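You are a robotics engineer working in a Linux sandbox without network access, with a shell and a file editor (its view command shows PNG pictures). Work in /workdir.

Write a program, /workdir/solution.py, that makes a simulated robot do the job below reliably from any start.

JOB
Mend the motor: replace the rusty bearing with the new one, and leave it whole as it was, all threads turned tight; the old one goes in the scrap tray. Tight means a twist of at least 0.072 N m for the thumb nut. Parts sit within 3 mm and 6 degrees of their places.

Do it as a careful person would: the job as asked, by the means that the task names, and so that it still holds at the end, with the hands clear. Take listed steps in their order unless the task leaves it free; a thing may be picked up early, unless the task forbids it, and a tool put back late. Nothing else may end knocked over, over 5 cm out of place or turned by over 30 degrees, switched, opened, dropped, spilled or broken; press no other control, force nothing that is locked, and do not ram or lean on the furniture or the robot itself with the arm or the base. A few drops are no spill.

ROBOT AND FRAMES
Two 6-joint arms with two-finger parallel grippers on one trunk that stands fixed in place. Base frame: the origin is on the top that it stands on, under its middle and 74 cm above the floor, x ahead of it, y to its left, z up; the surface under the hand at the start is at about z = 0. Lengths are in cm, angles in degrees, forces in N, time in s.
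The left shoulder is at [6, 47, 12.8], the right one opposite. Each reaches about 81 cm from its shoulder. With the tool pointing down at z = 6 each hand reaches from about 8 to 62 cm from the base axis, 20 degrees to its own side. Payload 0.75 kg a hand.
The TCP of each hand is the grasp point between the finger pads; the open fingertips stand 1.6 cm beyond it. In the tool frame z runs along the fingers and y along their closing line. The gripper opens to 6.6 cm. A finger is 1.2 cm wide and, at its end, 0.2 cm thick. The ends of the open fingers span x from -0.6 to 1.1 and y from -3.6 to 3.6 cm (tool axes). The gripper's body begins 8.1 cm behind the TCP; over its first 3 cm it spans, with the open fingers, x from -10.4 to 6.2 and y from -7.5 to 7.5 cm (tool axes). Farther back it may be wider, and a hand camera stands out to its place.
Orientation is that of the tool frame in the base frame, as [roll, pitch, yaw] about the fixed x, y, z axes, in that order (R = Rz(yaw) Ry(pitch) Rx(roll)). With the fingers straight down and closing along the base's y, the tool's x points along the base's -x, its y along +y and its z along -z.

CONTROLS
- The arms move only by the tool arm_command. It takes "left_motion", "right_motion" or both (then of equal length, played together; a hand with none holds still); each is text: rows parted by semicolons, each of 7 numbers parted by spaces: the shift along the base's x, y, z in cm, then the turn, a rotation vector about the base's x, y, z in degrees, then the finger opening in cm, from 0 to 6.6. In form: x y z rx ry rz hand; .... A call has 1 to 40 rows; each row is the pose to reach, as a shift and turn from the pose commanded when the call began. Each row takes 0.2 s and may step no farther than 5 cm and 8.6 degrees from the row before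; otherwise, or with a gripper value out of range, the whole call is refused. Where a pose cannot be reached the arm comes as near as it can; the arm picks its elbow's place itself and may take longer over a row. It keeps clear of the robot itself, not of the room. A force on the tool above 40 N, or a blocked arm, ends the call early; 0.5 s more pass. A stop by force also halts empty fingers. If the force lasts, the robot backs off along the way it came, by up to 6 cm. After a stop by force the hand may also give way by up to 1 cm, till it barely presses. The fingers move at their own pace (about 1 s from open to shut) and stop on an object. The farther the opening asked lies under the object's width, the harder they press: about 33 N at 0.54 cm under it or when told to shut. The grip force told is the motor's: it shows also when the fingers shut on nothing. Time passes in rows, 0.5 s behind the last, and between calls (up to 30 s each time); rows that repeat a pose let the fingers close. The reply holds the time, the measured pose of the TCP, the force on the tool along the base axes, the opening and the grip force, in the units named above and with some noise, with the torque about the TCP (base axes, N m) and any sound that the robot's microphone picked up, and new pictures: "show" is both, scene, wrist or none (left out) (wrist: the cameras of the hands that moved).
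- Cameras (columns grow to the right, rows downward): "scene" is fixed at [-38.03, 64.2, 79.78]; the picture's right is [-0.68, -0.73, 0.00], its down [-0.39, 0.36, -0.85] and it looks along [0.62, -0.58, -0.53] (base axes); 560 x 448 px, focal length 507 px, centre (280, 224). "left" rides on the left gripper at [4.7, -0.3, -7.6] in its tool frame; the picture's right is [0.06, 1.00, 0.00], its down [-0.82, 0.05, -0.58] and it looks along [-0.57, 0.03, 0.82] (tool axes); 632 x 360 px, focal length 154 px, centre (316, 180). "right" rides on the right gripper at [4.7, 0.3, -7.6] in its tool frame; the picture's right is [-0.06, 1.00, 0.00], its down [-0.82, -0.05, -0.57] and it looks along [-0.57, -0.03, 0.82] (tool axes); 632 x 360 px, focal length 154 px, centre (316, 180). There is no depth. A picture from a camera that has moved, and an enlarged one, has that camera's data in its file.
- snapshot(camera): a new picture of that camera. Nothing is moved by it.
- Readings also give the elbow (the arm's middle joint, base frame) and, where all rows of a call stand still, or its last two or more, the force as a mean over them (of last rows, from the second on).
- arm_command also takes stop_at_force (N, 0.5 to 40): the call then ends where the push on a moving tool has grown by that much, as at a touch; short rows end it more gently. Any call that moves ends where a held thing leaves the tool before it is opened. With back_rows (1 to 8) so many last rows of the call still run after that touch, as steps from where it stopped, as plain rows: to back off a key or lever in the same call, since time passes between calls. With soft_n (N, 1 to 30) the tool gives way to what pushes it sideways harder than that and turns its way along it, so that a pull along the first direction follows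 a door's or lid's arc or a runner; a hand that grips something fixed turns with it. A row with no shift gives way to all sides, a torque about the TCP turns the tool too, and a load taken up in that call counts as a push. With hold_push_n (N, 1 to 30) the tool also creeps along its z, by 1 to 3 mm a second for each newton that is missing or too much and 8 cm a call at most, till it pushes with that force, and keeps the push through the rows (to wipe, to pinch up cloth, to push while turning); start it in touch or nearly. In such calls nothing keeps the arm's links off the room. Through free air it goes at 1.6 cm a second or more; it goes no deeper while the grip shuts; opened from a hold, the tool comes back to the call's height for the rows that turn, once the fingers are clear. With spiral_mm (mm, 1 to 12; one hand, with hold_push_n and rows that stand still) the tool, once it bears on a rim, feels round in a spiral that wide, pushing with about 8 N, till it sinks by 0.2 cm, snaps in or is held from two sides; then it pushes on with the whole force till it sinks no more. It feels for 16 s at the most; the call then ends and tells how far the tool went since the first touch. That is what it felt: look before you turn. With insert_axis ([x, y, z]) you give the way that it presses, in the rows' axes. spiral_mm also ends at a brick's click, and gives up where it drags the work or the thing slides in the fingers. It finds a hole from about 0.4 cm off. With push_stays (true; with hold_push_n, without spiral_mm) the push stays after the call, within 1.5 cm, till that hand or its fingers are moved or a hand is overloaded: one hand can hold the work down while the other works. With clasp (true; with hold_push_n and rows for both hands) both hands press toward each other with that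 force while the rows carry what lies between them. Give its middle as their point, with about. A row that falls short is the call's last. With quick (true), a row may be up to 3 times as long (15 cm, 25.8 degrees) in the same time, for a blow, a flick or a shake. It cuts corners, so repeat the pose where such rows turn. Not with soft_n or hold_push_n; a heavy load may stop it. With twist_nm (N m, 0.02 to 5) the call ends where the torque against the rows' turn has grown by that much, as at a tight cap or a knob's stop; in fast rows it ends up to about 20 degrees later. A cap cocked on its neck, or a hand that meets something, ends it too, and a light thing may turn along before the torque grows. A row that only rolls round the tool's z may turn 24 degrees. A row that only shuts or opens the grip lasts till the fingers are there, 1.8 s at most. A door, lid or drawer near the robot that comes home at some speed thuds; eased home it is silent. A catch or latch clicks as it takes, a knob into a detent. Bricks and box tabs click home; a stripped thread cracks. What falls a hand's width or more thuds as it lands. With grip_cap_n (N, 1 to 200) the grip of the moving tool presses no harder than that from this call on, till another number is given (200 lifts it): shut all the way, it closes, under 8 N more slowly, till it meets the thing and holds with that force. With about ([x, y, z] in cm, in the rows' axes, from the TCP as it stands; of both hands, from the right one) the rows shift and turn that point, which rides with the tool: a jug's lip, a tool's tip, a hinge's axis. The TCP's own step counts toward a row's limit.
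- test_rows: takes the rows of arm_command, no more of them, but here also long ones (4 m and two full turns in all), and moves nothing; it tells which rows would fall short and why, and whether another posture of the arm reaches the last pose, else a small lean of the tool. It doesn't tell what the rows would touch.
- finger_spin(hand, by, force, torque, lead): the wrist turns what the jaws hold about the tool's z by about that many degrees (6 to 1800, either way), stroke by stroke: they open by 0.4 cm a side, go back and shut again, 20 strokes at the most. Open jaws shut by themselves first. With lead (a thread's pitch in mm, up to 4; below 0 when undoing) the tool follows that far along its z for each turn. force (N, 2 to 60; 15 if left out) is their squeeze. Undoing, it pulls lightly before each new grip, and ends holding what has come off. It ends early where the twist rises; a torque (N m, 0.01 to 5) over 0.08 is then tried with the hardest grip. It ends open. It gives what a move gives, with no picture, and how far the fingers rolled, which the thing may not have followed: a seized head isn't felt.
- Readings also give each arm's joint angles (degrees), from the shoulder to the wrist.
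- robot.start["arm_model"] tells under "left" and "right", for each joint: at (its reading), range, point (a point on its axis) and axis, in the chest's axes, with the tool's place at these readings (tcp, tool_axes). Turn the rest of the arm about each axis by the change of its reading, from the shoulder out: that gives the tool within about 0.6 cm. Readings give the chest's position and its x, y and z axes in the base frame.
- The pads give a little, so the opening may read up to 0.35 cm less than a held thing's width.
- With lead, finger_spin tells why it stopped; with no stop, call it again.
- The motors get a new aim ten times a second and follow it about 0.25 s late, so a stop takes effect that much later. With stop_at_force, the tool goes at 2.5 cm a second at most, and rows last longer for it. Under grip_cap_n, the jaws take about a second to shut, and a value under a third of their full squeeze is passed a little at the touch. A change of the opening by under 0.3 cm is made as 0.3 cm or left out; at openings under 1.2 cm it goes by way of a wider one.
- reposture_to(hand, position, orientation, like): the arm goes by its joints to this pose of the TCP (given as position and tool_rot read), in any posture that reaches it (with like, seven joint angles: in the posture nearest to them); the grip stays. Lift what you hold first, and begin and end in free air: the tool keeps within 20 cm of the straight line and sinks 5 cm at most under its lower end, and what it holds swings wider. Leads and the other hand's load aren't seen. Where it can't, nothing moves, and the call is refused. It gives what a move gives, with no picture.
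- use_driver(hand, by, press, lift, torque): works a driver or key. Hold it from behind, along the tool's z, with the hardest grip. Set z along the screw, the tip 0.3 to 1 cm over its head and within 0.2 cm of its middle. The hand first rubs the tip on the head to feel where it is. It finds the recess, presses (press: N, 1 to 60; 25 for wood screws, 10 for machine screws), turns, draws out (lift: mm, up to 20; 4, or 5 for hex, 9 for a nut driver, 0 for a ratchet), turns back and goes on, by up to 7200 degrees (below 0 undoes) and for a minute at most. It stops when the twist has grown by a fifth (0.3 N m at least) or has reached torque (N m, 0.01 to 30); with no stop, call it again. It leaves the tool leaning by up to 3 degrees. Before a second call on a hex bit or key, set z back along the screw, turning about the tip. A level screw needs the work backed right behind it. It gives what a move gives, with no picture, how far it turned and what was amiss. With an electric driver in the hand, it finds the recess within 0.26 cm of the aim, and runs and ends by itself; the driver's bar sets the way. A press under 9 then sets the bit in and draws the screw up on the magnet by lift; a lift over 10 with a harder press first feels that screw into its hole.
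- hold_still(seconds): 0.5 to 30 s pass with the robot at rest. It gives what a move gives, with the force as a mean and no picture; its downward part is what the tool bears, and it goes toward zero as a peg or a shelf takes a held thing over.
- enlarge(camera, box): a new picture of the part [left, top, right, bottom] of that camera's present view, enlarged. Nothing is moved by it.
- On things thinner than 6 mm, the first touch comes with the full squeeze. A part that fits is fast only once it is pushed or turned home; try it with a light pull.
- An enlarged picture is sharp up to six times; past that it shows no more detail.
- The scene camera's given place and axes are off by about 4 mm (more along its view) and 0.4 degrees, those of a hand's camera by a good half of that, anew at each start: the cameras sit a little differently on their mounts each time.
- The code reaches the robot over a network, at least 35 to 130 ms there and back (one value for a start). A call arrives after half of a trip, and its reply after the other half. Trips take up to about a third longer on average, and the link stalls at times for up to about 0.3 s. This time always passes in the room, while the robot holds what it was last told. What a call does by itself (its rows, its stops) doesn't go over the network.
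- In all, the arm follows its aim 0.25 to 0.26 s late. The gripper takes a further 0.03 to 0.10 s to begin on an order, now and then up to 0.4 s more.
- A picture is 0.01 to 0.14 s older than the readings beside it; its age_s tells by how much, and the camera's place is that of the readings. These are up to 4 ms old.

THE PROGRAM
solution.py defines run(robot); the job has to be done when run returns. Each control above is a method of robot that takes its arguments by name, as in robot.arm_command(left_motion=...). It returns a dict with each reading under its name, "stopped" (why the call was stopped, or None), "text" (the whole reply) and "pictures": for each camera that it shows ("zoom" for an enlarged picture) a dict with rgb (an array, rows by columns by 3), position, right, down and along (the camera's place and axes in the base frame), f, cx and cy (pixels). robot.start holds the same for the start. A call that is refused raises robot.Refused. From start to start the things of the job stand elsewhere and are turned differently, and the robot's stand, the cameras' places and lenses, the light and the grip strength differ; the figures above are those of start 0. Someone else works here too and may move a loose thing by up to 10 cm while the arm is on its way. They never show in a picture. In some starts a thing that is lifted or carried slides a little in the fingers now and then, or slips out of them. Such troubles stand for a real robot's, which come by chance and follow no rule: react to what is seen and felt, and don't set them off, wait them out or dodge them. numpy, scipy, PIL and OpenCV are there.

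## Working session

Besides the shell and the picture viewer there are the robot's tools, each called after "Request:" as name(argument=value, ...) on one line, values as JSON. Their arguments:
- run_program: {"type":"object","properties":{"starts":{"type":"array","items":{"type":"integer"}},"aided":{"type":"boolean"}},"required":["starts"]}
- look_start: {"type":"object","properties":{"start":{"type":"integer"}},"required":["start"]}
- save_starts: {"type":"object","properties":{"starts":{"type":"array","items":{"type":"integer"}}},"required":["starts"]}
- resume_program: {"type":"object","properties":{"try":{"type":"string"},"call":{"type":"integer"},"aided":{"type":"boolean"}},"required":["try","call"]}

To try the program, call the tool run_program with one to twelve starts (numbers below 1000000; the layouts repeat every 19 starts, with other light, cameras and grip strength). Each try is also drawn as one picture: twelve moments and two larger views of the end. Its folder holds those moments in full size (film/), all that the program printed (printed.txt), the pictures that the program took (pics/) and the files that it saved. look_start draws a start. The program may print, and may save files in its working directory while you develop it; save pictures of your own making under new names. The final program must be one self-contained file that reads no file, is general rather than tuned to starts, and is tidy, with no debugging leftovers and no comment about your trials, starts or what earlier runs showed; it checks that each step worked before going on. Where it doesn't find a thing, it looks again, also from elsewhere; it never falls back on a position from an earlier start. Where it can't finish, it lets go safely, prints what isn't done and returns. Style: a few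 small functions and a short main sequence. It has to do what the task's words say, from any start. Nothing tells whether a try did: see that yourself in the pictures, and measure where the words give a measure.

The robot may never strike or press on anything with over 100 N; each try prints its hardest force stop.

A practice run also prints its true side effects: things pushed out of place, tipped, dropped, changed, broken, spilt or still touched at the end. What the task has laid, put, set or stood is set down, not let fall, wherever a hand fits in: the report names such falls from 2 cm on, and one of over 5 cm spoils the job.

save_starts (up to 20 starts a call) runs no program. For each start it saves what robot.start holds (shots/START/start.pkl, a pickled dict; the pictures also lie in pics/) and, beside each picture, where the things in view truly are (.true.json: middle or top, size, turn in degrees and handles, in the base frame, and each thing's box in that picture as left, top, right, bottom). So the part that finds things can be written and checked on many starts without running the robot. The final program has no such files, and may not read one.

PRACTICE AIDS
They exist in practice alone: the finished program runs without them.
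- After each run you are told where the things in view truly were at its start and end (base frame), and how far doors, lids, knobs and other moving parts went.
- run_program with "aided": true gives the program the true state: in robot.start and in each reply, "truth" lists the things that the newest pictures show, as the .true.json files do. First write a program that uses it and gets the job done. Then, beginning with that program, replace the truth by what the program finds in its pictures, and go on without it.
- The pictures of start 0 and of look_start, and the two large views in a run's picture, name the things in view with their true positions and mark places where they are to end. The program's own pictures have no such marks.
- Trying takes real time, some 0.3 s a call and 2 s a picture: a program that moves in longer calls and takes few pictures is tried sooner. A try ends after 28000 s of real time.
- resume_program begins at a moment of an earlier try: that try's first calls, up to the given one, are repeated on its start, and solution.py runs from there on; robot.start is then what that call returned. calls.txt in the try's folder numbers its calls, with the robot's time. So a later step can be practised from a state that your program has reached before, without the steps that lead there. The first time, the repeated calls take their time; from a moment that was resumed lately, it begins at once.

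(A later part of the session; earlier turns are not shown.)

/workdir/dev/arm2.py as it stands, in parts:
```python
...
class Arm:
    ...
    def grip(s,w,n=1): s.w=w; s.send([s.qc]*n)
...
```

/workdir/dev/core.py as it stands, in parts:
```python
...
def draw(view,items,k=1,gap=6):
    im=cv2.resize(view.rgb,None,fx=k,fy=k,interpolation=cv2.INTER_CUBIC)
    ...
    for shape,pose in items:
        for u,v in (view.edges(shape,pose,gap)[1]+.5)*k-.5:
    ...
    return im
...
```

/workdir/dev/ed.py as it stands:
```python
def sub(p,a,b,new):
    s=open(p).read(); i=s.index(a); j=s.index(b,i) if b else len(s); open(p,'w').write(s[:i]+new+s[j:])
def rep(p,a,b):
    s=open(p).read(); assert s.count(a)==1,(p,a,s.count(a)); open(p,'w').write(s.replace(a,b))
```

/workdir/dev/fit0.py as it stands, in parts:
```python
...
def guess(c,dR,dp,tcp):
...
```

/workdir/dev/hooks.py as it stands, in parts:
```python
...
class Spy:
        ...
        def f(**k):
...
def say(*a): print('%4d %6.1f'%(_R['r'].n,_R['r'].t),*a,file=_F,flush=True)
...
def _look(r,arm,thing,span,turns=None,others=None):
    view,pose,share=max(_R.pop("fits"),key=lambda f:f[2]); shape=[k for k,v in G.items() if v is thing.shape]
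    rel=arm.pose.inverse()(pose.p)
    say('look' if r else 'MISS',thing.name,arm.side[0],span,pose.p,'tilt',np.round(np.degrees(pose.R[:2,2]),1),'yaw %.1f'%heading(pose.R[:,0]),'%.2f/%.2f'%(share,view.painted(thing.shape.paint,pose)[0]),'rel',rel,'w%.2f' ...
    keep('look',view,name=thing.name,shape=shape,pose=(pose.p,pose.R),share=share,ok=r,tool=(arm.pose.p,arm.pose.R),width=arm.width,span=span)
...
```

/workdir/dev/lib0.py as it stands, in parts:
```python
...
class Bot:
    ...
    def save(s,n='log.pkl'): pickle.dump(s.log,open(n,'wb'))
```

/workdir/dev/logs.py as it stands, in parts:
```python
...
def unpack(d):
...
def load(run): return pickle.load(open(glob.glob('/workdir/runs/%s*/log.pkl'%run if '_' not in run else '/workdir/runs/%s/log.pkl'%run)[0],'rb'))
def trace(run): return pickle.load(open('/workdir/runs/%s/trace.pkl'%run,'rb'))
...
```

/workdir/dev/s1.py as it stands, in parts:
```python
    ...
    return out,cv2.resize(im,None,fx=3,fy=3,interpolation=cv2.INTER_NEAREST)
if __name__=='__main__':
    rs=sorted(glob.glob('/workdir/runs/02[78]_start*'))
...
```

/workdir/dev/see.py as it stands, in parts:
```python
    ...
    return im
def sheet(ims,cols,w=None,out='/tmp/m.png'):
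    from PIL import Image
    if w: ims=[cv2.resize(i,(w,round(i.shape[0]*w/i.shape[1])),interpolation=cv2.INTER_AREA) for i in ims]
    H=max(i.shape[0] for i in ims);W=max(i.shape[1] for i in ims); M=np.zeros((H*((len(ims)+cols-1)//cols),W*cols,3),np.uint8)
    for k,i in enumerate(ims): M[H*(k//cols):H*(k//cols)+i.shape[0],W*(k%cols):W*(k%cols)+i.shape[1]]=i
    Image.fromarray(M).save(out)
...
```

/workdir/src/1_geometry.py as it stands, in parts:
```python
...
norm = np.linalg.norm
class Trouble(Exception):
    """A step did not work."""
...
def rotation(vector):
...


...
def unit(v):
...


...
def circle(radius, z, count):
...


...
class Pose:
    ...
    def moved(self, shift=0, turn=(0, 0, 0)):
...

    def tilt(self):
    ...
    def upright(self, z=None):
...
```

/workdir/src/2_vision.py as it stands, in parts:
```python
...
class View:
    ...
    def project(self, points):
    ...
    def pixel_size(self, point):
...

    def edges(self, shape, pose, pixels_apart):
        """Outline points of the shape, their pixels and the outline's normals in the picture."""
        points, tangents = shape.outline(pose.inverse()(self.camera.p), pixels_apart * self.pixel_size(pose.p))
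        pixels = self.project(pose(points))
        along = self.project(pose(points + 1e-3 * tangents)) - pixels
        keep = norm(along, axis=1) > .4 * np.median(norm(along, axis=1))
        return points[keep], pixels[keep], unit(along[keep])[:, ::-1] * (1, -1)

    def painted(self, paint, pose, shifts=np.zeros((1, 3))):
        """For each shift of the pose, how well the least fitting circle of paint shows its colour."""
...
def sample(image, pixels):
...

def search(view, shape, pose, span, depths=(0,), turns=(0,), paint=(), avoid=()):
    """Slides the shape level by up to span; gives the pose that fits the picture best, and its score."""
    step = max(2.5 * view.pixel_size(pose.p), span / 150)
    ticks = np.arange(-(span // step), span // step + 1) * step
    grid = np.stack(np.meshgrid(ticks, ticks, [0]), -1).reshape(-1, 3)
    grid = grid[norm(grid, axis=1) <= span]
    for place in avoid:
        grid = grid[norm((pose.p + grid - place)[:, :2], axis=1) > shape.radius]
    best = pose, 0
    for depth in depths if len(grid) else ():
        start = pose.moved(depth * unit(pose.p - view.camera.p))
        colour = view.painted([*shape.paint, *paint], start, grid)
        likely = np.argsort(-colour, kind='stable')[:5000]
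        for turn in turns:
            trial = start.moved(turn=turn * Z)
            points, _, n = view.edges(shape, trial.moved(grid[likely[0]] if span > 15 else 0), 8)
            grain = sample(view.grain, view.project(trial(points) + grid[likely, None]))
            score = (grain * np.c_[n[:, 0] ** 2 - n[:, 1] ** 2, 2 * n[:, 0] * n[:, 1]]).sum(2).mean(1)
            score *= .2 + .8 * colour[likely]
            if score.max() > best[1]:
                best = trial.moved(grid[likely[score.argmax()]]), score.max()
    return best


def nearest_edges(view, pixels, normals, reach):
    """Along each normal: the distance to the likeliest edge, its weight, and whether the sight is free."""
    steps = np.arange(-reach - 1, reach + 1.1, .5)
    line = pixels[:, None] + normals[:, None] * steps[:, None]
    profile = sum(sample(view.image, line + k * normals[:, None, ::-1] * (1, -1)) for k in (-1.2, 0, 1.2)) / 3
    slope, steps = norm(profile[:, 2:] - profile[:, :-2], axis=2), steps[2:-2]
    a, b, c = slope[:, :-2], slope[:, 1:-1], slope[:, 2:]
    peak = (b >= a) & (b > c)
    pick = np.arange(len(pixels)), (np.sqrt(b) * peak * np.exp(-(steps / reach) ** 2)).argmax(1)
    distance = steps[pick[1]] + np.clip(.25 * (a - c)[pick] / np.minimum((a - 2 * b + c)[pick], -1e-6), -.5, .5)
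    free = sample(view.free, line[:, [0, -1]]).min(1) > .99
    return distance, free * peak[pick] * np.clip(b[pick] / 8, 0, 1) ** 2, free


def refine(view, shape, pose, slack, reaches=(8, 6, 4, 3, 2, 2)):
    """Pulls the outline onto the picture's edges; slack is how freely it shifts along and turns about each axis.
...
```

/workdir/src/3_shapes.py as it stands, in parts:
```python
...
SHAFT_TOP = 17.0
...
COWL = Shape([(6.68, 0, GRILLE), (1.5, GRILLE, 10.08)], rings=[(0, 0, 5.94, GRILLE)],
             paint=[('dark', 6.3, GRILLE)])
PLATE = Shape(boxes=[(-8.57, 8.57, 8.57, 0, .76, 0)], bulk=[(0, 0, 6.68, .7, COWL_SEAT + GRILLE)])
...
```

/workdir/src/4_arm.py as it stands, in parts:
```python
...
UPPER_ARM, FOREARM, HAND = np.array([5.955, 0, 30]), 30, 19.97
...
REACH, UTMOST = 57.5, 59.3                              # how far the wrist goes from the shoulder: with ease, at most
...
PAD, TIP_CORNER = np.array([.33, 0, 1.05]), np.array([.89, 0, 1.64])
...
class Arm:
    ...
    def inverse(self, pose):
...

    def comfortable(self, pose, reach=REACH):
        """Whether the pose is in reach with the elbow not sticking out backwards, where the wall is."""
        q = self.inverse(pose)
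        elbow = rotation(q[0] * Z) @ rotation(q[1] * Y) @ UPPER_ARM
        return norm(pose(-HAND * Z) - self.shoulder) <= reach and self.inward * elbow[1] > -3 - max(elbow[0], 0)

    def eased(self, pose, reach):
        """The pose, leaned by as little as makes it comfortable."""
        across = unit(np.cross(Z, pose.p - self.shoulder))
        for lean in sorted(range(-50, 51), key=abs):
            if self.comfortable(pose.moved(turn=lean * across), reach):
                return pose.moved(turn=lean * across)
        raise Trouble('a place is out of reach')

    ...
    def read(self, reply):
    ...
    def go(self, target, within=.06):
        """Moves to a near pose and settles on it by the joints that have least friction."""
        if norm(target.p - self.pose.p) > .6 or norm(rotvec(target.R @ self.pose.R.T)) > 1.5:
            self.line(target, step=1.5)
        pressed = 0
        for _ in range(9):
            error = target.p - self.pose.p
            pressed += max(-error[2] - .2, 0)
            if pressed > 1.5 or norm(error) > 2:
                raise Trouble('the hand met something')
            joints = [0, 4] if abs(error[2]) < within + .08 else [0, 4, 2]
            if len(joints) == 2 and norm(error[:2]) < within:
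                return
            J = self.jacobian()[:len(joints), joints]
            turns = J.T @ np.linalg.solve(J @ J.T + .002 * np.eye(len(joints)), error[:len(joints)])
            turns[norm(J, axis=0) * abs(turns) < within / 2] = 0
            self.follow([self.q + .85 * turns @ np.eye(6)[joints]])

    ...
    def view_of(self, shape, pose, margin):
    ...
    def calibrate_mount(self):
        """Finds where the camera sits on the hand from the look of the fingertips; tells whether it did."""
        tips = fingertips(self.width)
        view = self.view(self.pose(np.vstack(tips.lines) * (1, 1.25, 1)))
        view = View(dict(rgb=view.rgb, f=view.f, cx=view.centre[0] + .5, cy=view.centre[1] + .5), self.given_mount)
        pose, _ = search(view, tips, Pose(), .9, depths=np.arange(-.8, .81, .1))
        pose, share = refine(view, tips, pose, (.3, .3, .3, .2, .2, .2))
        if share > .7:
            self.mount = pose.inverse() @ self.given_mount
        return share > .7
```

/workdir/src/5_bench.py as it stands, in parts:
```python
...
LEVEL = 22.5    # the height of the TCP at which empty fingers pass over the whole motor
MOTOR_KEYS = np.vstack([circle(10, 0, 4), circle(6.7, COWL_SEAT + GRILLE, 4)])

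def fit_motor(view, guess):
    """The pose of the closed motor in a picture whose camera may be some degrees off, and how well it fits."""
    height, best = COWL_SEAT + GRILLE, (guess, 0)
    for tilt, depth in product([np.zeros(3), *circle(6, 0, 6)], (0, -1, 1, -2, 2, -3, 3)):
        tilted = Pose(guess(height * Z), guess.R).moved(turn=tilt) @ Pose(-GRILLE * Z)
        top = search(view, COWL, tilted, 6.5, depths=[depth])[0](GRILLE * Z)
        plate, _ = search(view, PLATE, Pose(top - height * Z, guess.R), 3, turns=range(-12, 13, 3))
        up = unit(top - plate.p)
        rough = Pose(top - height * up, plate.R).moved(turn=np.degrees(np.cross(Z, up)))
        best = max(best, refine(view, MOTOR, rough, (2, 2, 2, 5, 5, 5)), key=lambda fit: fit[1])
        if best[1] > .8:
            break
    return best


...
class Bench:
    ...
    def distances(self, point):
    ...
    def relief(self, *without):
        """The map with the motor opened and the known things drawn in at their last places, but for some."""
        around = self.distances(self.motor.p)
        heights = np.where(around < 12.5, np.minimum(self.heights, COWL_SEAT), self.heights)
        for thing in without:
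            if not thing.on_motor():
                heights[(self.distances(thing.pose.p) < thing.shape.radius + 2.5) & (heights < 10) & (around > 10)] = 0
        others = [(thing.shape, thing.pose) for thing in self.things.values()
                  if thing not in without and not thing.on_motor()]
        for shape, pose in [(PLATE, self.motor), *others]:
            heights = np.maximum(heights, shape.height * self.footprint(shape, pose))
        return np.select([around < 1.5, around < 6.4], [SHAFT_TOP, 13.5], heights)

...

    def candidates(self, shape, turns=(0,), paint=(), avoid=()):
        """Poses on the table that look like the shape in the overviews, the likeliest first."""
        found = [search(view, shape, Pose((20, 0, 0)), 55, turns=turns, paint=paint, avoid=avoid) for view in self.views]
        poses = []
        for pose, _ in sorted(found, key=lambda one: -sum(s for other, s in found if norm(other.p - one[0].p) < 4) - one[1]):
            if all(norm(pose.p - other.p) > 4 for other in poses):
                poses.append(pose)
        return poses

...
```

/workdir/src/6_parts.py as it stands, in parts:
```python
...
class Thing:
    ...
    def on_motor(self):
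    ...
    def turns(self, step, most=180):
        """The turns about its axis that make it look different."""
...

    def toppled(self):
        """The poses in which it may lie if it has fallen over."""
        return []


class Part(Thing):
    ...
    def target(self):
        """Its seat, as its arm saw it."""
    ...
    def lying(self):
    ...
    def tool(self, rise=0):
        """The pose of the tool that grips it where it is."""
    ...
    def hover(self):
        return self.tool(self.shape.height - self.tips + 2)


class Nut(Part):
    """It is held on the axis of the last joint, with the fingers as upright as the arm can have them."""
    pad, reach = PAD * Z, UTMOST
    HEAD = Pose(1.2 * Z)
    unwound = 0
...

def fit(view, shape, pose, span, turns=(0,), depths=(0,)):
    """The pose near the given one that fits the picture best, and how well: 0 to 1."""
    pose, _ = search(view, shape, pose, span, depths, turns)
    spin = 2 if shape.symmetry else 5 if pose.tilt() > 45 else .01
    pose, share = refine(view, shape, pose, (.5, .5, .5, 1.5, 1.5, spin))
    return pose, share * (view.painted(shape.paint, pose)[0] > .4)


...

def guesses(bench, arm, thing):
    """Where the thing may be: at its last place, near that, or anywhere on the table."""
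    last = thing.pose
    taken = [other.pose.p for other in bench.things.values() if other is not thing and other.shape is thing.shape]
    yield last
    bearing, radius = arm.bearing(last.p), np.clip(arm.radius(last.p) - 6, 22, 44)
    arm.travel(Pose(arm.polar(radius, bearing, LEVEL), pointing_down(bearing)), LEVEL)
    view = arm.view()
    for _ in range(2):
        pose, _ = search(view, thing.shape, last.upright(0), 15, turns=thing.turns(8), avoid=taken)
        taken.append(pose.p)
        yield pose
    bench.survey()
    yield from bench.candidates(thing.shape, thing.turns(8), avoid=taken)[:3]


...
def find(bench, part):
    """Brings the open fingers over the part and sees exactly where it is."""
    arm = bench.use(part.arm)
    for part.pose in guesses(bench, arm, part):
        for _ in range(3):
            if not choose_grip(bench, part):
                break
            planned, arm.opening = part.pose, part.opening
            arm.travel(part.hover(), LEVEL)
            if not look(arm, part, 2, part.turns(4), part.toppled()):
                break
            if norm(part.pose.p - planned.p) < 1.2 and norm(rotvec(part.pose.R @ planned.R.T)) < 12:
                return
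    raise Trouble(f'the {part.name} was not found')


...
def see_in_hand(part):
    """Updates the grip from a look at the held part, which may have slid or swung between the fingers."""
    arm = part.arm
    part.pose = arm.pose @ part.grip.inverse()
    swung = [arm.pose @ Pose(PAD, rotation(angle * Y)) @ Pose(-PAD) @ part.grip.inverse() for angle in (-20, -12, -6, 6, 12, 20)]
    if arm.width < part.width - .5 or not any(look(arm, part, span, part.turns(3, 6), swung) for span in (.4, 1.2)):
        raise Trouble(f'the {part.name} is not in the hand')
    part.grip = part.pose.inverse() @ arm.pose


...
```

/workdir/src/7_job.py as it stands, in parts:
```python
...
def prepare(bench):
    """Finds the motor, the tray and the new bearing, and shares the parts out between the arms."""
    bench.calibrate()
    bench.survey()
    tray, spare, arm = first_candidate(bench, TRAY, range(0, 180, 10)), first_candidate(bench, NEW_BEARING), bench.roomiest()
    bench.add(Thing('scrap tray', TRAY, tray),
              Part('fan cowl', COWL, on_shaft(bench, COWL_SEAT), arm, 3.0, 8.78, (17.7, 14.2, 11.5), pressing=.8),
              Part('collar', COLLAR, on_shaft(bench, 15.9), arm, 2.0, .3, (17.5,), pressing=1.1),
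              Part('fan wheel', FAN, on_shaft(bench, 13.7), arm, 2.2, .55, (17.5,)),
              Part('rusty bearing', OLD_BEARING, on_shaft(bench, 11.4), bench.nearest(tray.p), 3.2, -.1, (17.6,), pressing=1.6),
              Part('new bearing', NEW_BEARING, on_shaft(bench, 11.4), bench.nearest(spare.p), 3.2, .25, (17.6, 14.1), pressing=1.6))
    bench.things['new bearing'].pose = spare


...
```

```bash
cd /workdir && cat > dev/slides.py <<'E'
import sys,re,glob
for run in sys.argv[1:]:
    last=None; out=[]
    for l in open('/workdir/runs/%s/log.txt'%run):
        m=re.match(r'\s*(\d+)\s+([\d.]+) (look|MISS) (.*?) [lr] ([\d.]+) \[(.*?)\] tilt \[(.*?)\].*? ([\d.]+)/[\d.]+ rel \[(.*?)\] w([\d.]+)',l)
        if 'left the tool' in l and 'STOP' in l: out.append('OUT@'+l.split()[0])
        if not m: continue
        if m[5] not in ('0.4','1.2'):
            if 'tray' not in m[4]: last=None
            continue
        rel=[float(x) for x in m[9].split()]; t=float(m[2])
        if last and last[0]==m[4]:
            d=[a-b for a,b in zip(rel,last[1])]
            out.append('%s:%.0fs:%s'%(m[4].split()[-1][:4],t-last[2],'%.2f,%.2f'%(d[0],d[2]) if max(map(abs,d))>.1 else '-')+('!' if m[3]=='MISS' else ''))
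        last=(m[4],rel,t)
    print(run,*out)
E
python3 dev/slides.py 033_start0 033_start6 033_start7 039_start0 039_start6 039_start7; grep -n -B6 -A8 "TROUBLE the fan cowl" runs/039_start6/log.txt | cut -c1-190;  grep -B4 -A8 "STOP.*held thing" runs/039_start6/log.txt | cut -c1-190
cat > /tmp/a.py <<'E'
import sys; sys.path.insert(0,'/workdir/dev')
from logs import *
for r in ('039_start0','039_start6','039_start7'):
    T=[t for t in trace(r) if t['by'][1]=='go']; F=np.array([t['F'][2] for t in T]); print(len(T),np.percentile(F,[1,50,90,99]),[(t['n'],t['F'][2]) for t in T if t['F'][2]>12])
E
python3 /tmp/a.py
```

```text
033_start0 cowl:5s:- coll:5s:- whee:7s:- nut:7s:- nut:6s:- nut:6s:- shie:7s:- bear:11s:- bear:7s:- bear:2s:- bear:21s:- OUT@890 shie:9s:- shie:3s:- shie:13s:-
033_start6 cowl:5s:- coll:8s:- whee:5s:- OUT@423 nut:8s:- nut:8s:- nut:4s:- shie:6s:- bear:11s:0.03,0.16
033_start7 cowl:5s:- coll:6s:- whee:8s:- nut:5s:- nut:7s:- nut:5s:- shie:4s:- shie:2s:- shie:2s:- shie:2s:-
039_start0 cowl:6s:- coll:5s:- whee:6s:- nut:6s:- nut:7s:- nut:6s:0.02,-0.11 shie:8s:- bear:63s:0.00,0.20 bear:64s:0.00,0.94 OUT@579
039_start6 cowl:0s:-! cowl:2s:-0.72,0.21! cowl:0s:0.58,-0.17 cowl:6s:-0.21,0.07 coll:5s:- whee:8s:- nut:8s:- nut:5s:- nut:5s:- OUT@497 shie:6s:- bear:61s:0.14,-0.04! bear:0s:-0.03,0.68! bear:3s:0.03,-0.68! bear:0s:0.00,0.63! bear:3s:0.00,-0.63! bear:0s:0.05,0.47! bear:3s:0.02,-0.10! bear:0s:-0.06,0.26! bear:12s:0.02,-0.75! bear:0s:-0.07,0.80!
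039_start7 cowl:6s:- coll:5s:0.00,0.19 whee:8s:-0.01,0.31 nut:6s:0.01,0.10 nut:7s:- nut:5s:- shie:10s:- bear:72s:- bear:66s:- bear:6s:- bear:6s:-
18-  93  112.9   strain 8 20.38 [34.54 -1.04 20.79] F [-3.7  5.2 -8. ] w2.88
19-  94  113.8   strain 8 20.88 [34.53 -1.   21.07] F [ -3.7   5.2 -11.2] w2.88
20-  95  114.7   strain 8 21.38 [34.54 -1.03 21.65] F [ -3.2   5.9 -10.5] w2.88
21-  96  115.7   strain 8 21.88 [34.57 -1.05 22.39] F [ -2.8   6.3 -11.8] w2.88
22-  98  117.6 MISS fan cowl l 0.4 [34.21 -0.5  19.09] tilt [ 1.4 -2.5] yaw -0.2 0.53/1.00 rel [ 5.46 -0.04  9.14] w2.88 true [34.9, -1.0] foot 19.0 tilt 1 yaw -90.0
23-  99  117.6 MISS fan cowl l 1.2 [34.21 -0.49 19.1 ] tilt [ 1.4 -2.6] yaw -0.2 0.54/1.00 rel [ 5.47 -0.04  9.14] w2.88 true [34.9, -1.1] foot 19.0 tilt 1 yaw -90.0
24:  99  117.6 TROUBLE the fan cowl is not in the hand
25- 102  119.6 MISS fan cowl l 0.4 [34.53 -1.06 19.24] tilt [-0.9  1.3] yaw -0.2 0.56/0.86 rel [ 4.75 -0.04  9.35] w2.88 true [34.8, -1.0] foot 18.9 tilt 1 yaw -90.0
26- 103  119.6 look fan cowl l 1.2 [34.22 -0.55 19.1 ] tilt [ 1.  -2.1] yaw -0.2 0.63/1.00 rel [ 5.33 -0.05  9.18] w2.88 true [34.8, -1.0] foot 18.9 tilt 1 yaw -90.0
27- 103  119.6   park fan cowl [34.5 23.   0. ]
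28- 107  125.6 look fan cowl l 0.4 [34.54 23.18  4.09] tilt [-1.2  1. ] yaw 19.6 0.86/1.00 rel [ 5.12 -0.06  9.25] w2.88 true [35.0, 23.3] foot 3.8 tilt 2 yaw -70.0
29- 111  131.0   push_down [34.29 22.97 10.52] F [1.3 0.3 4.1] w2.88
30- 114  132.7 look fan cowl l 0.6 [34.47 22.87 -0.04] tilt [0.1 0.1] yaw 18.8 0.87/0.98 rel [5.2  0.04 9.22] w4.28 true [35.1, 22.9] foot 0.0 tilt 0 yaw -71.0
31- 115  133.7 ===== 2 take off the collar
32- 120  139.2 look collar l 2 [34.49 -0.85 16.06] tilt [0. 0.] yaw -0.0 0.82/1.00 rel [1.61 0.04 4.87] w3.28 true [35.0, -1.0] foot 15.9 tilt 0 yaw -90.0
 482  617.9 ===== 8 take off the end shield
 490  630.8 look end shield l 2 [34.38 -0.85 10.91] tilt [0.2 0.2] yaw 0.1 0.76/0.95 rel [2.54 0.01 6.66] w5.63 true [35.7, -1.0] foot 10.6 tilt 0 yaw -90.0
 492  636.7 look end shield l 0.5 [34.39 -0.85 10.92] tilt [0.1 0.2] yaw -0.1 0.74/1.00 rel [0.75 0.01 2.79] w5.63 true [35.7, -1.0] foot 10.6 tilt 0 yaw -90.0
 496  640.8   grasp [34.42 -0.92 14.08] F [ 1.2 -3.6  0.2] w4.22
 497  643.6 STOP arm_command stopped in row 8 (left hand): the held thing left the tool; the commanded pose is now the measured one
 499  645.4 TROUBLE stopped in row 8 (left hand): the held thing left the tool; the commanded pose is now the measured one
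 505  649.6 look end shield l 2 [34.48 -0.81 10.93] tilt [0.1 0.2] yaw -0.1 0.76/1.00 rel [2.01 0.01 6.42] w5.63 true [35.8, -1.0] foot 10.6 tilt 0 yaw -90.0
 507  655.3 look end shield l 0.5 [34.47 -0.84 10.9 ] tilt [0.1 0.2] yaw -0.2 0.77/0.99 rel [1.26 0.05 3.64] w5.63 true [35.8, -1.0] foot 10.6 tilt 0 yaw -90.0
 510  658.4   grasp [34.42 -0.84 14.14] F [ 0.1 -1.8  0.2] w4.22
 512  660.5 look end shield l 0.4 [34.49 -0.78 17.89] tilt [0.2 0.2] yaw -0.3 0.78/1.00 rel [0.88 0.   3.11] w4.22 true [35.8, -1.0] foot 17.6 tilt 0 yaw -90.0
 512  660.5   park end shield [ 7.5 15.5  0. ]
 516  667.0 look end shield l 0.4 [ 7.36 15.44  3.81] tilt [ 0.  -0.3] yaw -28.0 0.82/1.00 rel [ 0.87 -0.    3.11] w4.22 true [8.7, 15.3] foot 3.4 tilt 1 yaw -118.0
 520  672.3   push_down [ 7.47 15.49  3.53] F [-0.8  1.7  9.5] w4.22
68 [-4.7   1.8  22.38 31.99] [(619, 17.3), (620, 19.9), (621, 22.8), (622, 29.8), (623, 31.2), (636, 17.2), (637, 17.0), (638, 19.9), (639, 22.2), (640, 23.3), (641, 27.4), (642, 29.3), (643, 33.6)]
84 [-5.58  0.05  3.71  4.73] []
72 [-4.19  0.35  3.2   4.52] []
```

```bash
cd /workdir && sed -n 12,17p runs/039_start6/log.txt | cut -c1-190; cat > dev/show.py <<'E'
import sys; sys.path.insert(0,'/workdir/dev')
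from logs import *
from PIL import Image
def show(run,ns,cols=2,gamma=.7):
    ims=[]
    for e in load(run):
        if e['n'] in ns and 'pose' in e:
            v=unpack(e['view']); v.rgb=(255*(v.rgb/255.)**gamma).astype(np.uint8); im=draw(v,[(globals()[e['shape'][0]],Pose(*e['pose']))])
            cv2.putText(im,'%d %s %.2f'%(e['n'],e['name'],e['share']),(5,15),0,.5,(255,255,0)); ims.append(cv2.resize(im,(632,360)))
    while len(ims)%cols: ims.append(0*ims[0])
    Image.fromarray(np.vstack([np.hstack(ims[i:i+cols]) for i in range(0,len(ims),cols)])).save('/tmp/m.png')
if __name__=='__main__': show(sys.argv[1],[int(a) for a in sys.argv[2:]],2 if len(sys.argv)<7 else 3)
E
python3 dev/show.py 039_start6 98 102 107 596
```

```text
  84   99.3 survey
  84   99.3 ===== 1 take off the fan cowl
  88  108.2 look fan cowl l 2 [34.49 -0.91  9.28] tilt [0.1 0.2] yaw -0.0 0.91/1.00 rel [ 6.15  0.33 12.12] w4.30 true [35.0, -1.0] foot 9.2 tilt 0 yaw -90.0
  90  109.3 look fan cowl l 0.5 [34.49 -0.93  9.28] tilt [0.1 0.2] yaw -0.0 0.82/1.00 rel [ 5.45  0.05 10.03] w4.30 true [35.0, -1.0] foot 9.2 tilt 0 yaw -90.0
  92  111.1   grasp [34.38 -0.83 19.88] F [  7.4 -11.9   2.5] w2.88
  93  112.9 HEARD pop
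```

View /tmp/m.png

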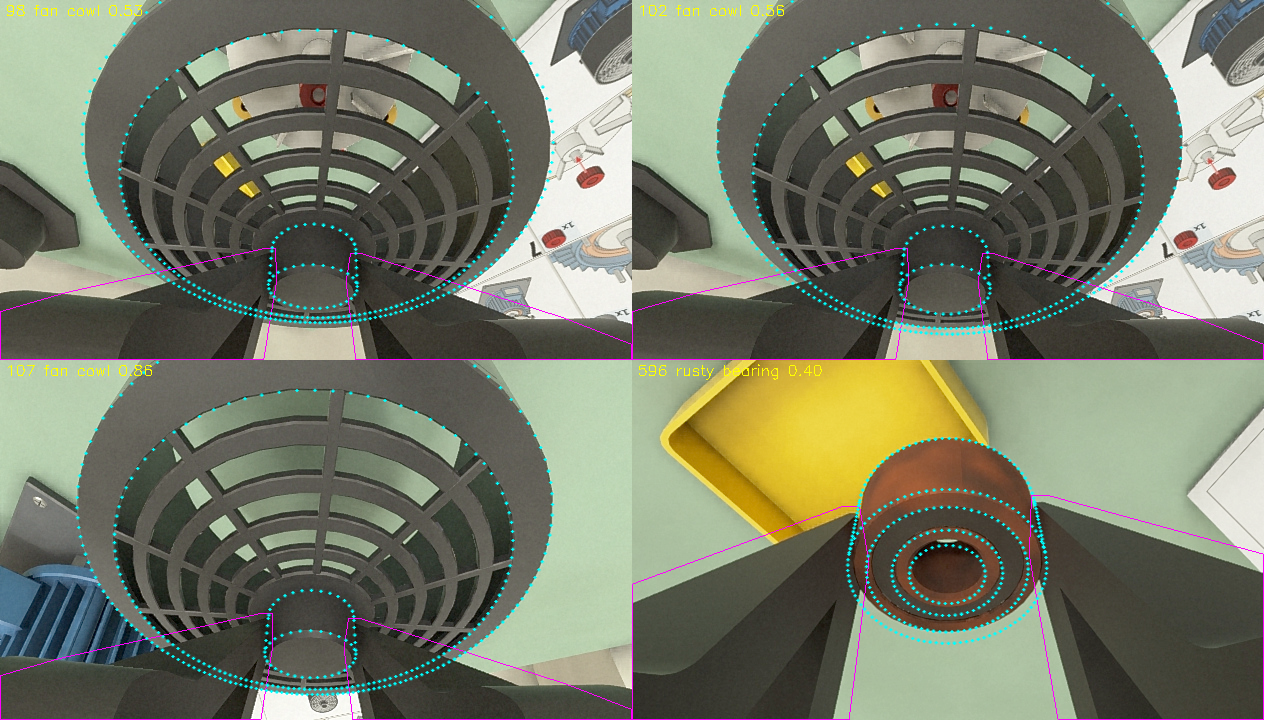

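```bash
cd /workdir && python3 - <<'E'
exec(open('dev/ed.py').read())
p='src/2_vision.py'
sub(p,'def search(','def nearest_edges','''def search(view, shape, starts, span, turns=(0,), avoid=()):
    """Slides the shape level by up to span from each start; gives the pose that fits the picture best, and its score."""
    step = max(2.5 * view.pixel_size(starts[0].p), span / 150)
    ticks = np.arange(-(span // step), span // step + 1) * step
    grid = np.stack(np.meshgrid(ticks, ticks, [0]), -1).reshape(-1, 3)
    grid = grid[norm(grid, axis=1) <= span]
    for place in avoid:
        grid = grid[norm((starts[0].p + grid - place)[:, :2], axis=1) > shape.radius]
    best = starts[0], 0
    for start in starts if len(grid) else ():
        colour = view.painted(shape.paint, start, grid)
        likely = np.argsort(-colour, kind='stable')[:5000]
        for turn in turns:
            trial = start.moved(turn=turn * Z)
            points, _, n = view.edges(shape, trial.moved(grid[likely[0]] if span > 10 else 0), 8)
            grain = sample(view.grain, view.project(trial(points) + grid[likely, None]))
            score = (grain * np.c_[n[:, 0] ** 2 - n[:, 1] ** 2, 2 * n[:, 0] * n[:, 1]]).sum(2).mean(1)
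            score *= .2 + .8 * colour[likely]
            if score.max() > best[1]:
                best = trial.moved(grid[likely[score.argmax()]]), score.max()
    return best


''')
rep(p,'''    def edges(self, shape''','''    def deepened(self, pose, depths):
        """The pose, shifted along the line of sight by each of the depths."""
        return [pose.moved(depth * unit(pose.p - self.camera.p)) for depth in depths]

    def edges(self, shape''')
p='src/4_arm.py'
rep(p,"search(view, tips, Pose(), .9, depths=np.arange(-.8, .81, .1))","search(view, tips, view.deepened(Pose(), np.arange(-.8, .81, .1)), .9)")
sub(p,'    def comfortable(','    def eased(','''    def comfortable(self, pose, reach=REACH):
        """Whether the pose is in reach with the upper arm not leaning out sideways, where the wall is."""
        q = np.radians(self.inverse(pose))
        return norm(pose(-HAND * Z) - self.shoulder) <= reach and self.inward * UPPER_ARM[2] * np.sin(q[0]) * np.sin(q[1]) > -5

''')
rep(p,'''        pressed = 0
        for _ in range(9):
            error = target.p - self.pose.p
            pressed += max(-error[2] - .2, 0)
            if pressed > 1.5 or norm(error) > 2:
                raise Trouble('the hand met something')
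''','''        for _ in range(9):
            error, touching = target.p - self.pose.p, self.reply[self.side + '_contact_force'][2] > 12
            if norm(error) > 2 or touching and error[2] < -.6:
                raise Trouble('the hand met something')
            if touching and error[2] < .2:
                target, error[2] = target.moved((.2 - error[2]) * Z), .2
''')
p='src/5_bench.py'
rep(p,"search(view, COWL, tilted, 6.5, depths=[depth])","search(view, COWL, view.deepened(tilted, [depth]), 6.5)")
rep(p,"search(view, PLATE, Pose(top - height * Z, guess.R), 3, turns=range(-12, 13, 3))","search(view, PLATE, [Pose(top - height * Z, guess.R)], 3, turns=range(-12, 13, 3))")
rep(p,"def candidates(self, shape, turns=(0,), paint=(), avoid=()):","def candidates(self, shape, turns=(0,), avoid=()):")
rep(p,"search(view, shape, Pose((20, 0, 0)), 55, turns=turns, paint=paint, avoid=avoid)","search(view, shape, [Pose((20, 0, 0))], 55, turns, avoid)")
rep(p,"heights[(self.distances(thing.pose.p) < thing.shape.radius + 2.5) & (heights < 10) & (around > 10)] = 0","heights[(self.distances(thing.pose.p) < thing.shape.radius + 2) & (around > 10)] = 0")
rep(p,"np.select([around < 1.5, around < 6.4], [SHAFT_TOP, 13.5], heights)","np.select([around < 1.5, around < 6.4, self.distances(0) < TRUNK], [SHAFT_TOP, 13.5, 30], heights)")
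rep(p,"MOTOR_KEYS =","TRUNK = 4.5     # the radius of the robot's trunk\nMOTOR_KEYS =")
p='src/6_parts.py'
rep(p,'''
    def toppled(self):
        """The poses in which it may lie if it has fallen over."""
        return []
''','')
rep(p,'''        return self.tool(self.shape.height - self.tips + 2)
''','''        return self.tool(self.shape.height - self.tips + 2)

    def mislaid(self):
        """The poses in which it may be if it did not come to rest as it should: on the motor, too high or askew."""
        tilts = [np.zeros(3), *circle(5, 0, 6), *circle(11, 0, 8)]
        return [self.pose.moved(rise * Z, tilt) for rise in (0, .7, 1.4, 2.1) for tilt in tilts] if self.on_motor() else []
''')
rep(p,'''    def toppled(self):
        middle = self.pose(self.HEAD.p) + (.825 - 1.2) * Z * (not self.lying())
        return [Pose(middle, rotation(turn * Z) @ rotation(90 * Y)) @ self.HEAD.inverse() for turn in range(0, 360, 15)]
''','''    def mislaid(self):
        """It may also lie on its side."""
        middle = self.pose(self.HEAD.p) + (.825 - 1.2) * Z * (not self.lying())
        toppled = [Pose(middle, rotation(turn * Z) @ rotation(90 * Y)) @ self.HEAD.inverse() for turn in range(0, 360, 15)]
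        return super().mislaid() + toppled
''')
sub(p,'def fit(','def guesses(','''def fit(view, shape, starts, span, turns):
    """The pose near one of the starts that fits the picture best, and how well: 0 to 1."""
    pose, _ = search(view, shape, starts, span, turns)
    spin = 2 if shape.symmetry else 5 if pose.tilt() > 45 else .01
    pose, share = refine(view, shape, pose, (.5, .5, .5, 1.5, 1.5, spin))
    return pose, share * (view.painted(shape.paint, pose)[0] > .4)


def look(arm, thing, span, turns=(0,), others=()):
    """Looks for the thing within span of its last pose, or else of the others; tells whether it was seen."""
    view = arm.view_of(thing.shape, thing.pose, span + .5)
    pose, share = fit(view, thing.shape, view.deepened(thing.pose, (0, -.3, .3, -.7, .7)), span, turns)
    if others and share < .75:
        other, other_share = fit(view, thing.shape, others, span, turns)
        if other_share > share + .05:
            pose, share = other, other_share
    if share > .6:
        thing.pose = pose
    return share > .6


''')
rep(p,"other.shape is thing.shape]","other.shape.rounds == thing.shape.rounds]")
rep(p,"search(view, thing.shape, last.upright(0), 15, turns=thing.turns(8), avoid=taken)","search(view, thing.shape, [last.upright(0)], 15, thing.turns(8), taken)")
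rep(p,"bench.candidates(thing.shape, thing.turns(8), avoid=taken)","bench.candidates(thing.shape, thing.turns(8), taken)")
rep(p,"part.toppled()","part.mislaid()")
sub(p,"    swung = [","        raise Trouble(f'the {part.name} is not in the hand')",'''    slid = [(arm.pose @ Pose(PAD, rotation(swing * Y)) @ Pose(-PAD) @ part.grip.inverse()).moved(-slide * Z)
            for swing in (0, -2, 2, -4, 4, -7, 7, -11, 11, -16, 16) for slide in np.arange(-.3, 1.5, .2)]
    if arm.width < part.width - .5 or not any(look(arm, part, span, part.turns(3, 6), slid) for span in (.4, 1)):
''')
p='src/7_job.py'
rep(p,"3.2, -.1, (17.6,)","3.2, .2, (17.6,)")
p='dev/hooks.py'
rep(p,'view,pose,share=max(_R.pop("fits"),key=lambda f:f[2]);','fits=_R.pop("fits"); alt=len(fits)>1 and fits[1][2]>fits[0][2]+.05; view,pose,share=fits[int(alt)];')
rep(p,"say('look' if r else 'MISS',","say(('look' if r else 'MISS')+'*'*alt,")
rep('dev/slides.py','(look|MISS) ','(look|MISS)\\*? '); rep('dev/slides.py',"('0.4','1.2')","('0.4','1.2','1')")
E
cat > /tmp/a.py <<'E'
import sys; sys.path.insert(0,'/workdir/dev')
from logs import *
for run,pairs in (('039_start6',((90,98),(90,102),(549,595),(549,600),(549,615))),('039_start0',((493,577),))):
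  L={e['n']:e for e in load(run) if 'pose' in e}
  for a,n in pairs:
    e=L[n]; v=unpack(e['view']); sh=globals()[e['shape'][0]]; grip=Pose(*L[a]['pose']).inverse()@Pose(*L[a]['tool']); T=Pose(*e['tool'])
    if a==90: grip=grip.moved(-.35*Z)
    t=time.time(); p1,s1=fit(v,sh,v.deepened(T@grip.inverse(),(0,-.3,.3,-.7,.7)),.4,(0,))
    slid=[(T@Pose(PAD,rotation(sw*Y))@Pose(-PAD)@grip.inverse()).moved(-sl*Z) for sw in (0,-2,2,-4,4,-7,7,-11,11,-16,16) for sl in np.arange(-.3,1.5,.2)]
    p2,s2=fit(v,sh,slid,.4,(0,)); print(n,p1.p,'%.2f'%s1,p2.p,np.degrees(p2.R[:2,2]),'%.2f'%s2,'%.1fs'%(time.time()-t))
E
python3 /tmp/a.py; dev/b.sh - 039_start0 472; ls runs/039_start*/ck*
```

```text
98 [34.4  -0.81 19.15] 0.87 [34.29 -0.64 19.11] [ 0.83 -1.74] 0.62 0.2s
102 [34.34 -0.75 19.14] 0.87 [34.23 -0.58 19.09] [ 1.   -1.87] 0.63 0.2s
595 [ 34.65 -15.81  19.43] 0.28 [ 34.78 -16.16  18.68] [ 1.3  -0.28] 0.87 1.1s
600 [ 34.4  -15.75  20.45] 0.28 [ 34.52 -16.11  19.7 ] [ 1.46 -0.08] 0.87 1.1s
615 [ 12.44 -14.78   3.96] 0.26 [ 12.55 -14.41   3.16] [0.53 0.78] 0.79 1.1s
577 [ 27.77 -21.22  20.17] 0.30 [ 27.54 -21.24  19.4 ] [0.38 0.24] 0.84 1.0s
1329 lines
runs/039_start0/ck110.pkl
runs/039_start0/ck139.pkl
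runs/039_start0/ck162.pkl
runs/039_start0/ck166.pkl
runs/039_start0/ck251.pkl
runs/039_start0/ck344.pkl
runs/039_start0/ck436.pkl
runs/039_start0/ck462.pkl
runs/039_start0/ck472.pkl
runs/039_start0/ck83.pkl
runs/039_start6/ck115.pkl
runs/039_start6/ck144.pkl
runs/039_start6/ck169.pkl
runs/039_start6/ck175.pkl
runs/039_start6/ck278.pkl
runs/039_start6/ck374.pkl
runs/039_start6/ck482.pkl
runs/039_start6/ck524.pkl
runs/039_start6/ck534.pkl
runs/039_start6/ck84.pkl
runs/039_start7/ck112.pkl
runs/039_start7/ck146.pkl
runs/039_start7/ck171.pkl
runs/039_start7/ck176.pkl
runs/039_start7/ck271.pkl
runs/039_start7/ck360.pkl
runs/039_start7/ck458.pkl
runs/039_start7/ck487.pkl
runs/039_start7/ck496.pkl
runs/039_start7/ck86.pkl
```

```bash
cd /workdir && cat > /tmp/a.py <<'E'
import sys; sys.path.insert(0,'/workdir/dev')
from logs import *
rng=np.random.default_rng(0); res={}
for run in ('039_start6','039_start0','039_start7','033_start6'):
  for e in load(run):
    if e.get('name')!='fan cowl' or e['span']>.6: continue
    v=unpack(e['view']); P=Pose(*e['pose'])
    best=max((refine(v,COWL,P.moved(rng.normal(0,.15,3),rng.normal(0,1,3)*(1,1,0)),(.5,.5,.5,1.5,1.5,.01)) for _ in range(12)),key=lambda f:f[1]); P=best[0]; out={}
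    for k in range(10):
        S=P.moved(rng.normal(0,.15,3),rng.normal(0,1.5,3)*(1,1,0)); S1,_=search(v,COWL,v.deepened(S,(0,-.3,.3,-.7,.7)),.4)
        for name,st,re in (('s8',S1,(8,6,4,3,2,2)),('s20',S1,(20,14,10,7,4,3,2,2)),('n20',S,(20,14,10,7,4,3,2,2)),('s32',S1,(32,20,14,10,7,4,3,2,2))):
            p,s=refine(v,COWL,st,(.5,.5,.5,1.5,1.5,.01),re); out.setdefault(name,[]).append(norm(p.p-P.p)<.1)
    print(run,e['n'],'%.2f'%best[1],{k:sum(x) for k,x in out.items()})
E
python3 /tmp/a.py
```

```text
039_start6 90 0.83 {'s8': np.int64(7), 's20': np.int64(7), 'n20': np.int64(10), 's32': np.int64(7)}
039_start6 98 0.87 {'s8': np.int64(7), 's20': np.int64(7), 'n20': np.int64(3), 's32': np.int64(7)}
039_start6 102 0.88 {'s8': np.int64(5), 's20': np.int64(6), 'n20': np.int64(4), 's32': np.int64(8)}
039_start6 107 0.87 {'s8': np.int64(7), 's20': np.int64(7), 'n20': np.int64(4), 's32': np.int64(7)}
039_start6 114 0.87 {'s8': np.int64(5), 's20': np.int64(7), 'n20': np.int64(6), 's32': np.int64(7)}
039_start0 89 0.88 {'s8': np.int64(7), 's20': np.int64(7), 'n20': np.int64(5), 's32': np.int64(7)}
039_start0 98 0.88 {'s8': np.int64(10), 's20': np.int64(10), 'n20': np.int64(9), 's32': np.int64(10)}
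039_start0 102 0.90 {'s8': np.int64(8), 's20': np.int64(8), 'n20': np.int64(8), 's32': np.int64(8)}
039_start0 109 0.88 {'s8': np.int64(10), 's20': np.int64(10), 'n20': np.int64(10), 's32': np.int64(10)}
039_start7 92 0.92 {'s8': np.int64(9), 's20': np.int64(9), 'n20': np.int64(8), 's32': np.int64(9)}
039_start7 100 0.89 {'s8': np.int64(6), 's20': np.int64(6), 'n20': np.int64(7), 's32': np.int64(6)}
039_start7 104 0.92 {'s8': np.int64(8), 's20': np.int64(8), 'n20': np.int64(8), 's32': np.int64(8)}
039_start7 111 0.95 {'s8': np.int64(7), 's20': np.int64(7), 'n20': np.int64(5), 's32': np.int64(7)}
033_start6 101 0.90 {'s8': np.int64(9), 's20': np.int64(9), 'n20': np.int64(7), 's32': np.int64(8)}
033_start6 112 0.81 {'s8': np.int64(6), 's20': np.int64(8), 'n20': np.int64(4), 's32': np.int64(8)}
033_start6 121 0.89 {'s8': np.int64(9), 's20': np.int64(9), 'n20': np.int64(7), 's32': np.int64(8)}
033_start6 125 0.89 {'s8': np.int64(6), 's20': np.int64(7), 'n20': np.int64(6), 's32': np.int64(7)}
033_start6 142 0.88 {'s8': np.int64(9), 's20': np.int64(9), 'n20': np.int64(8), 's32': np.int64(9)}
```

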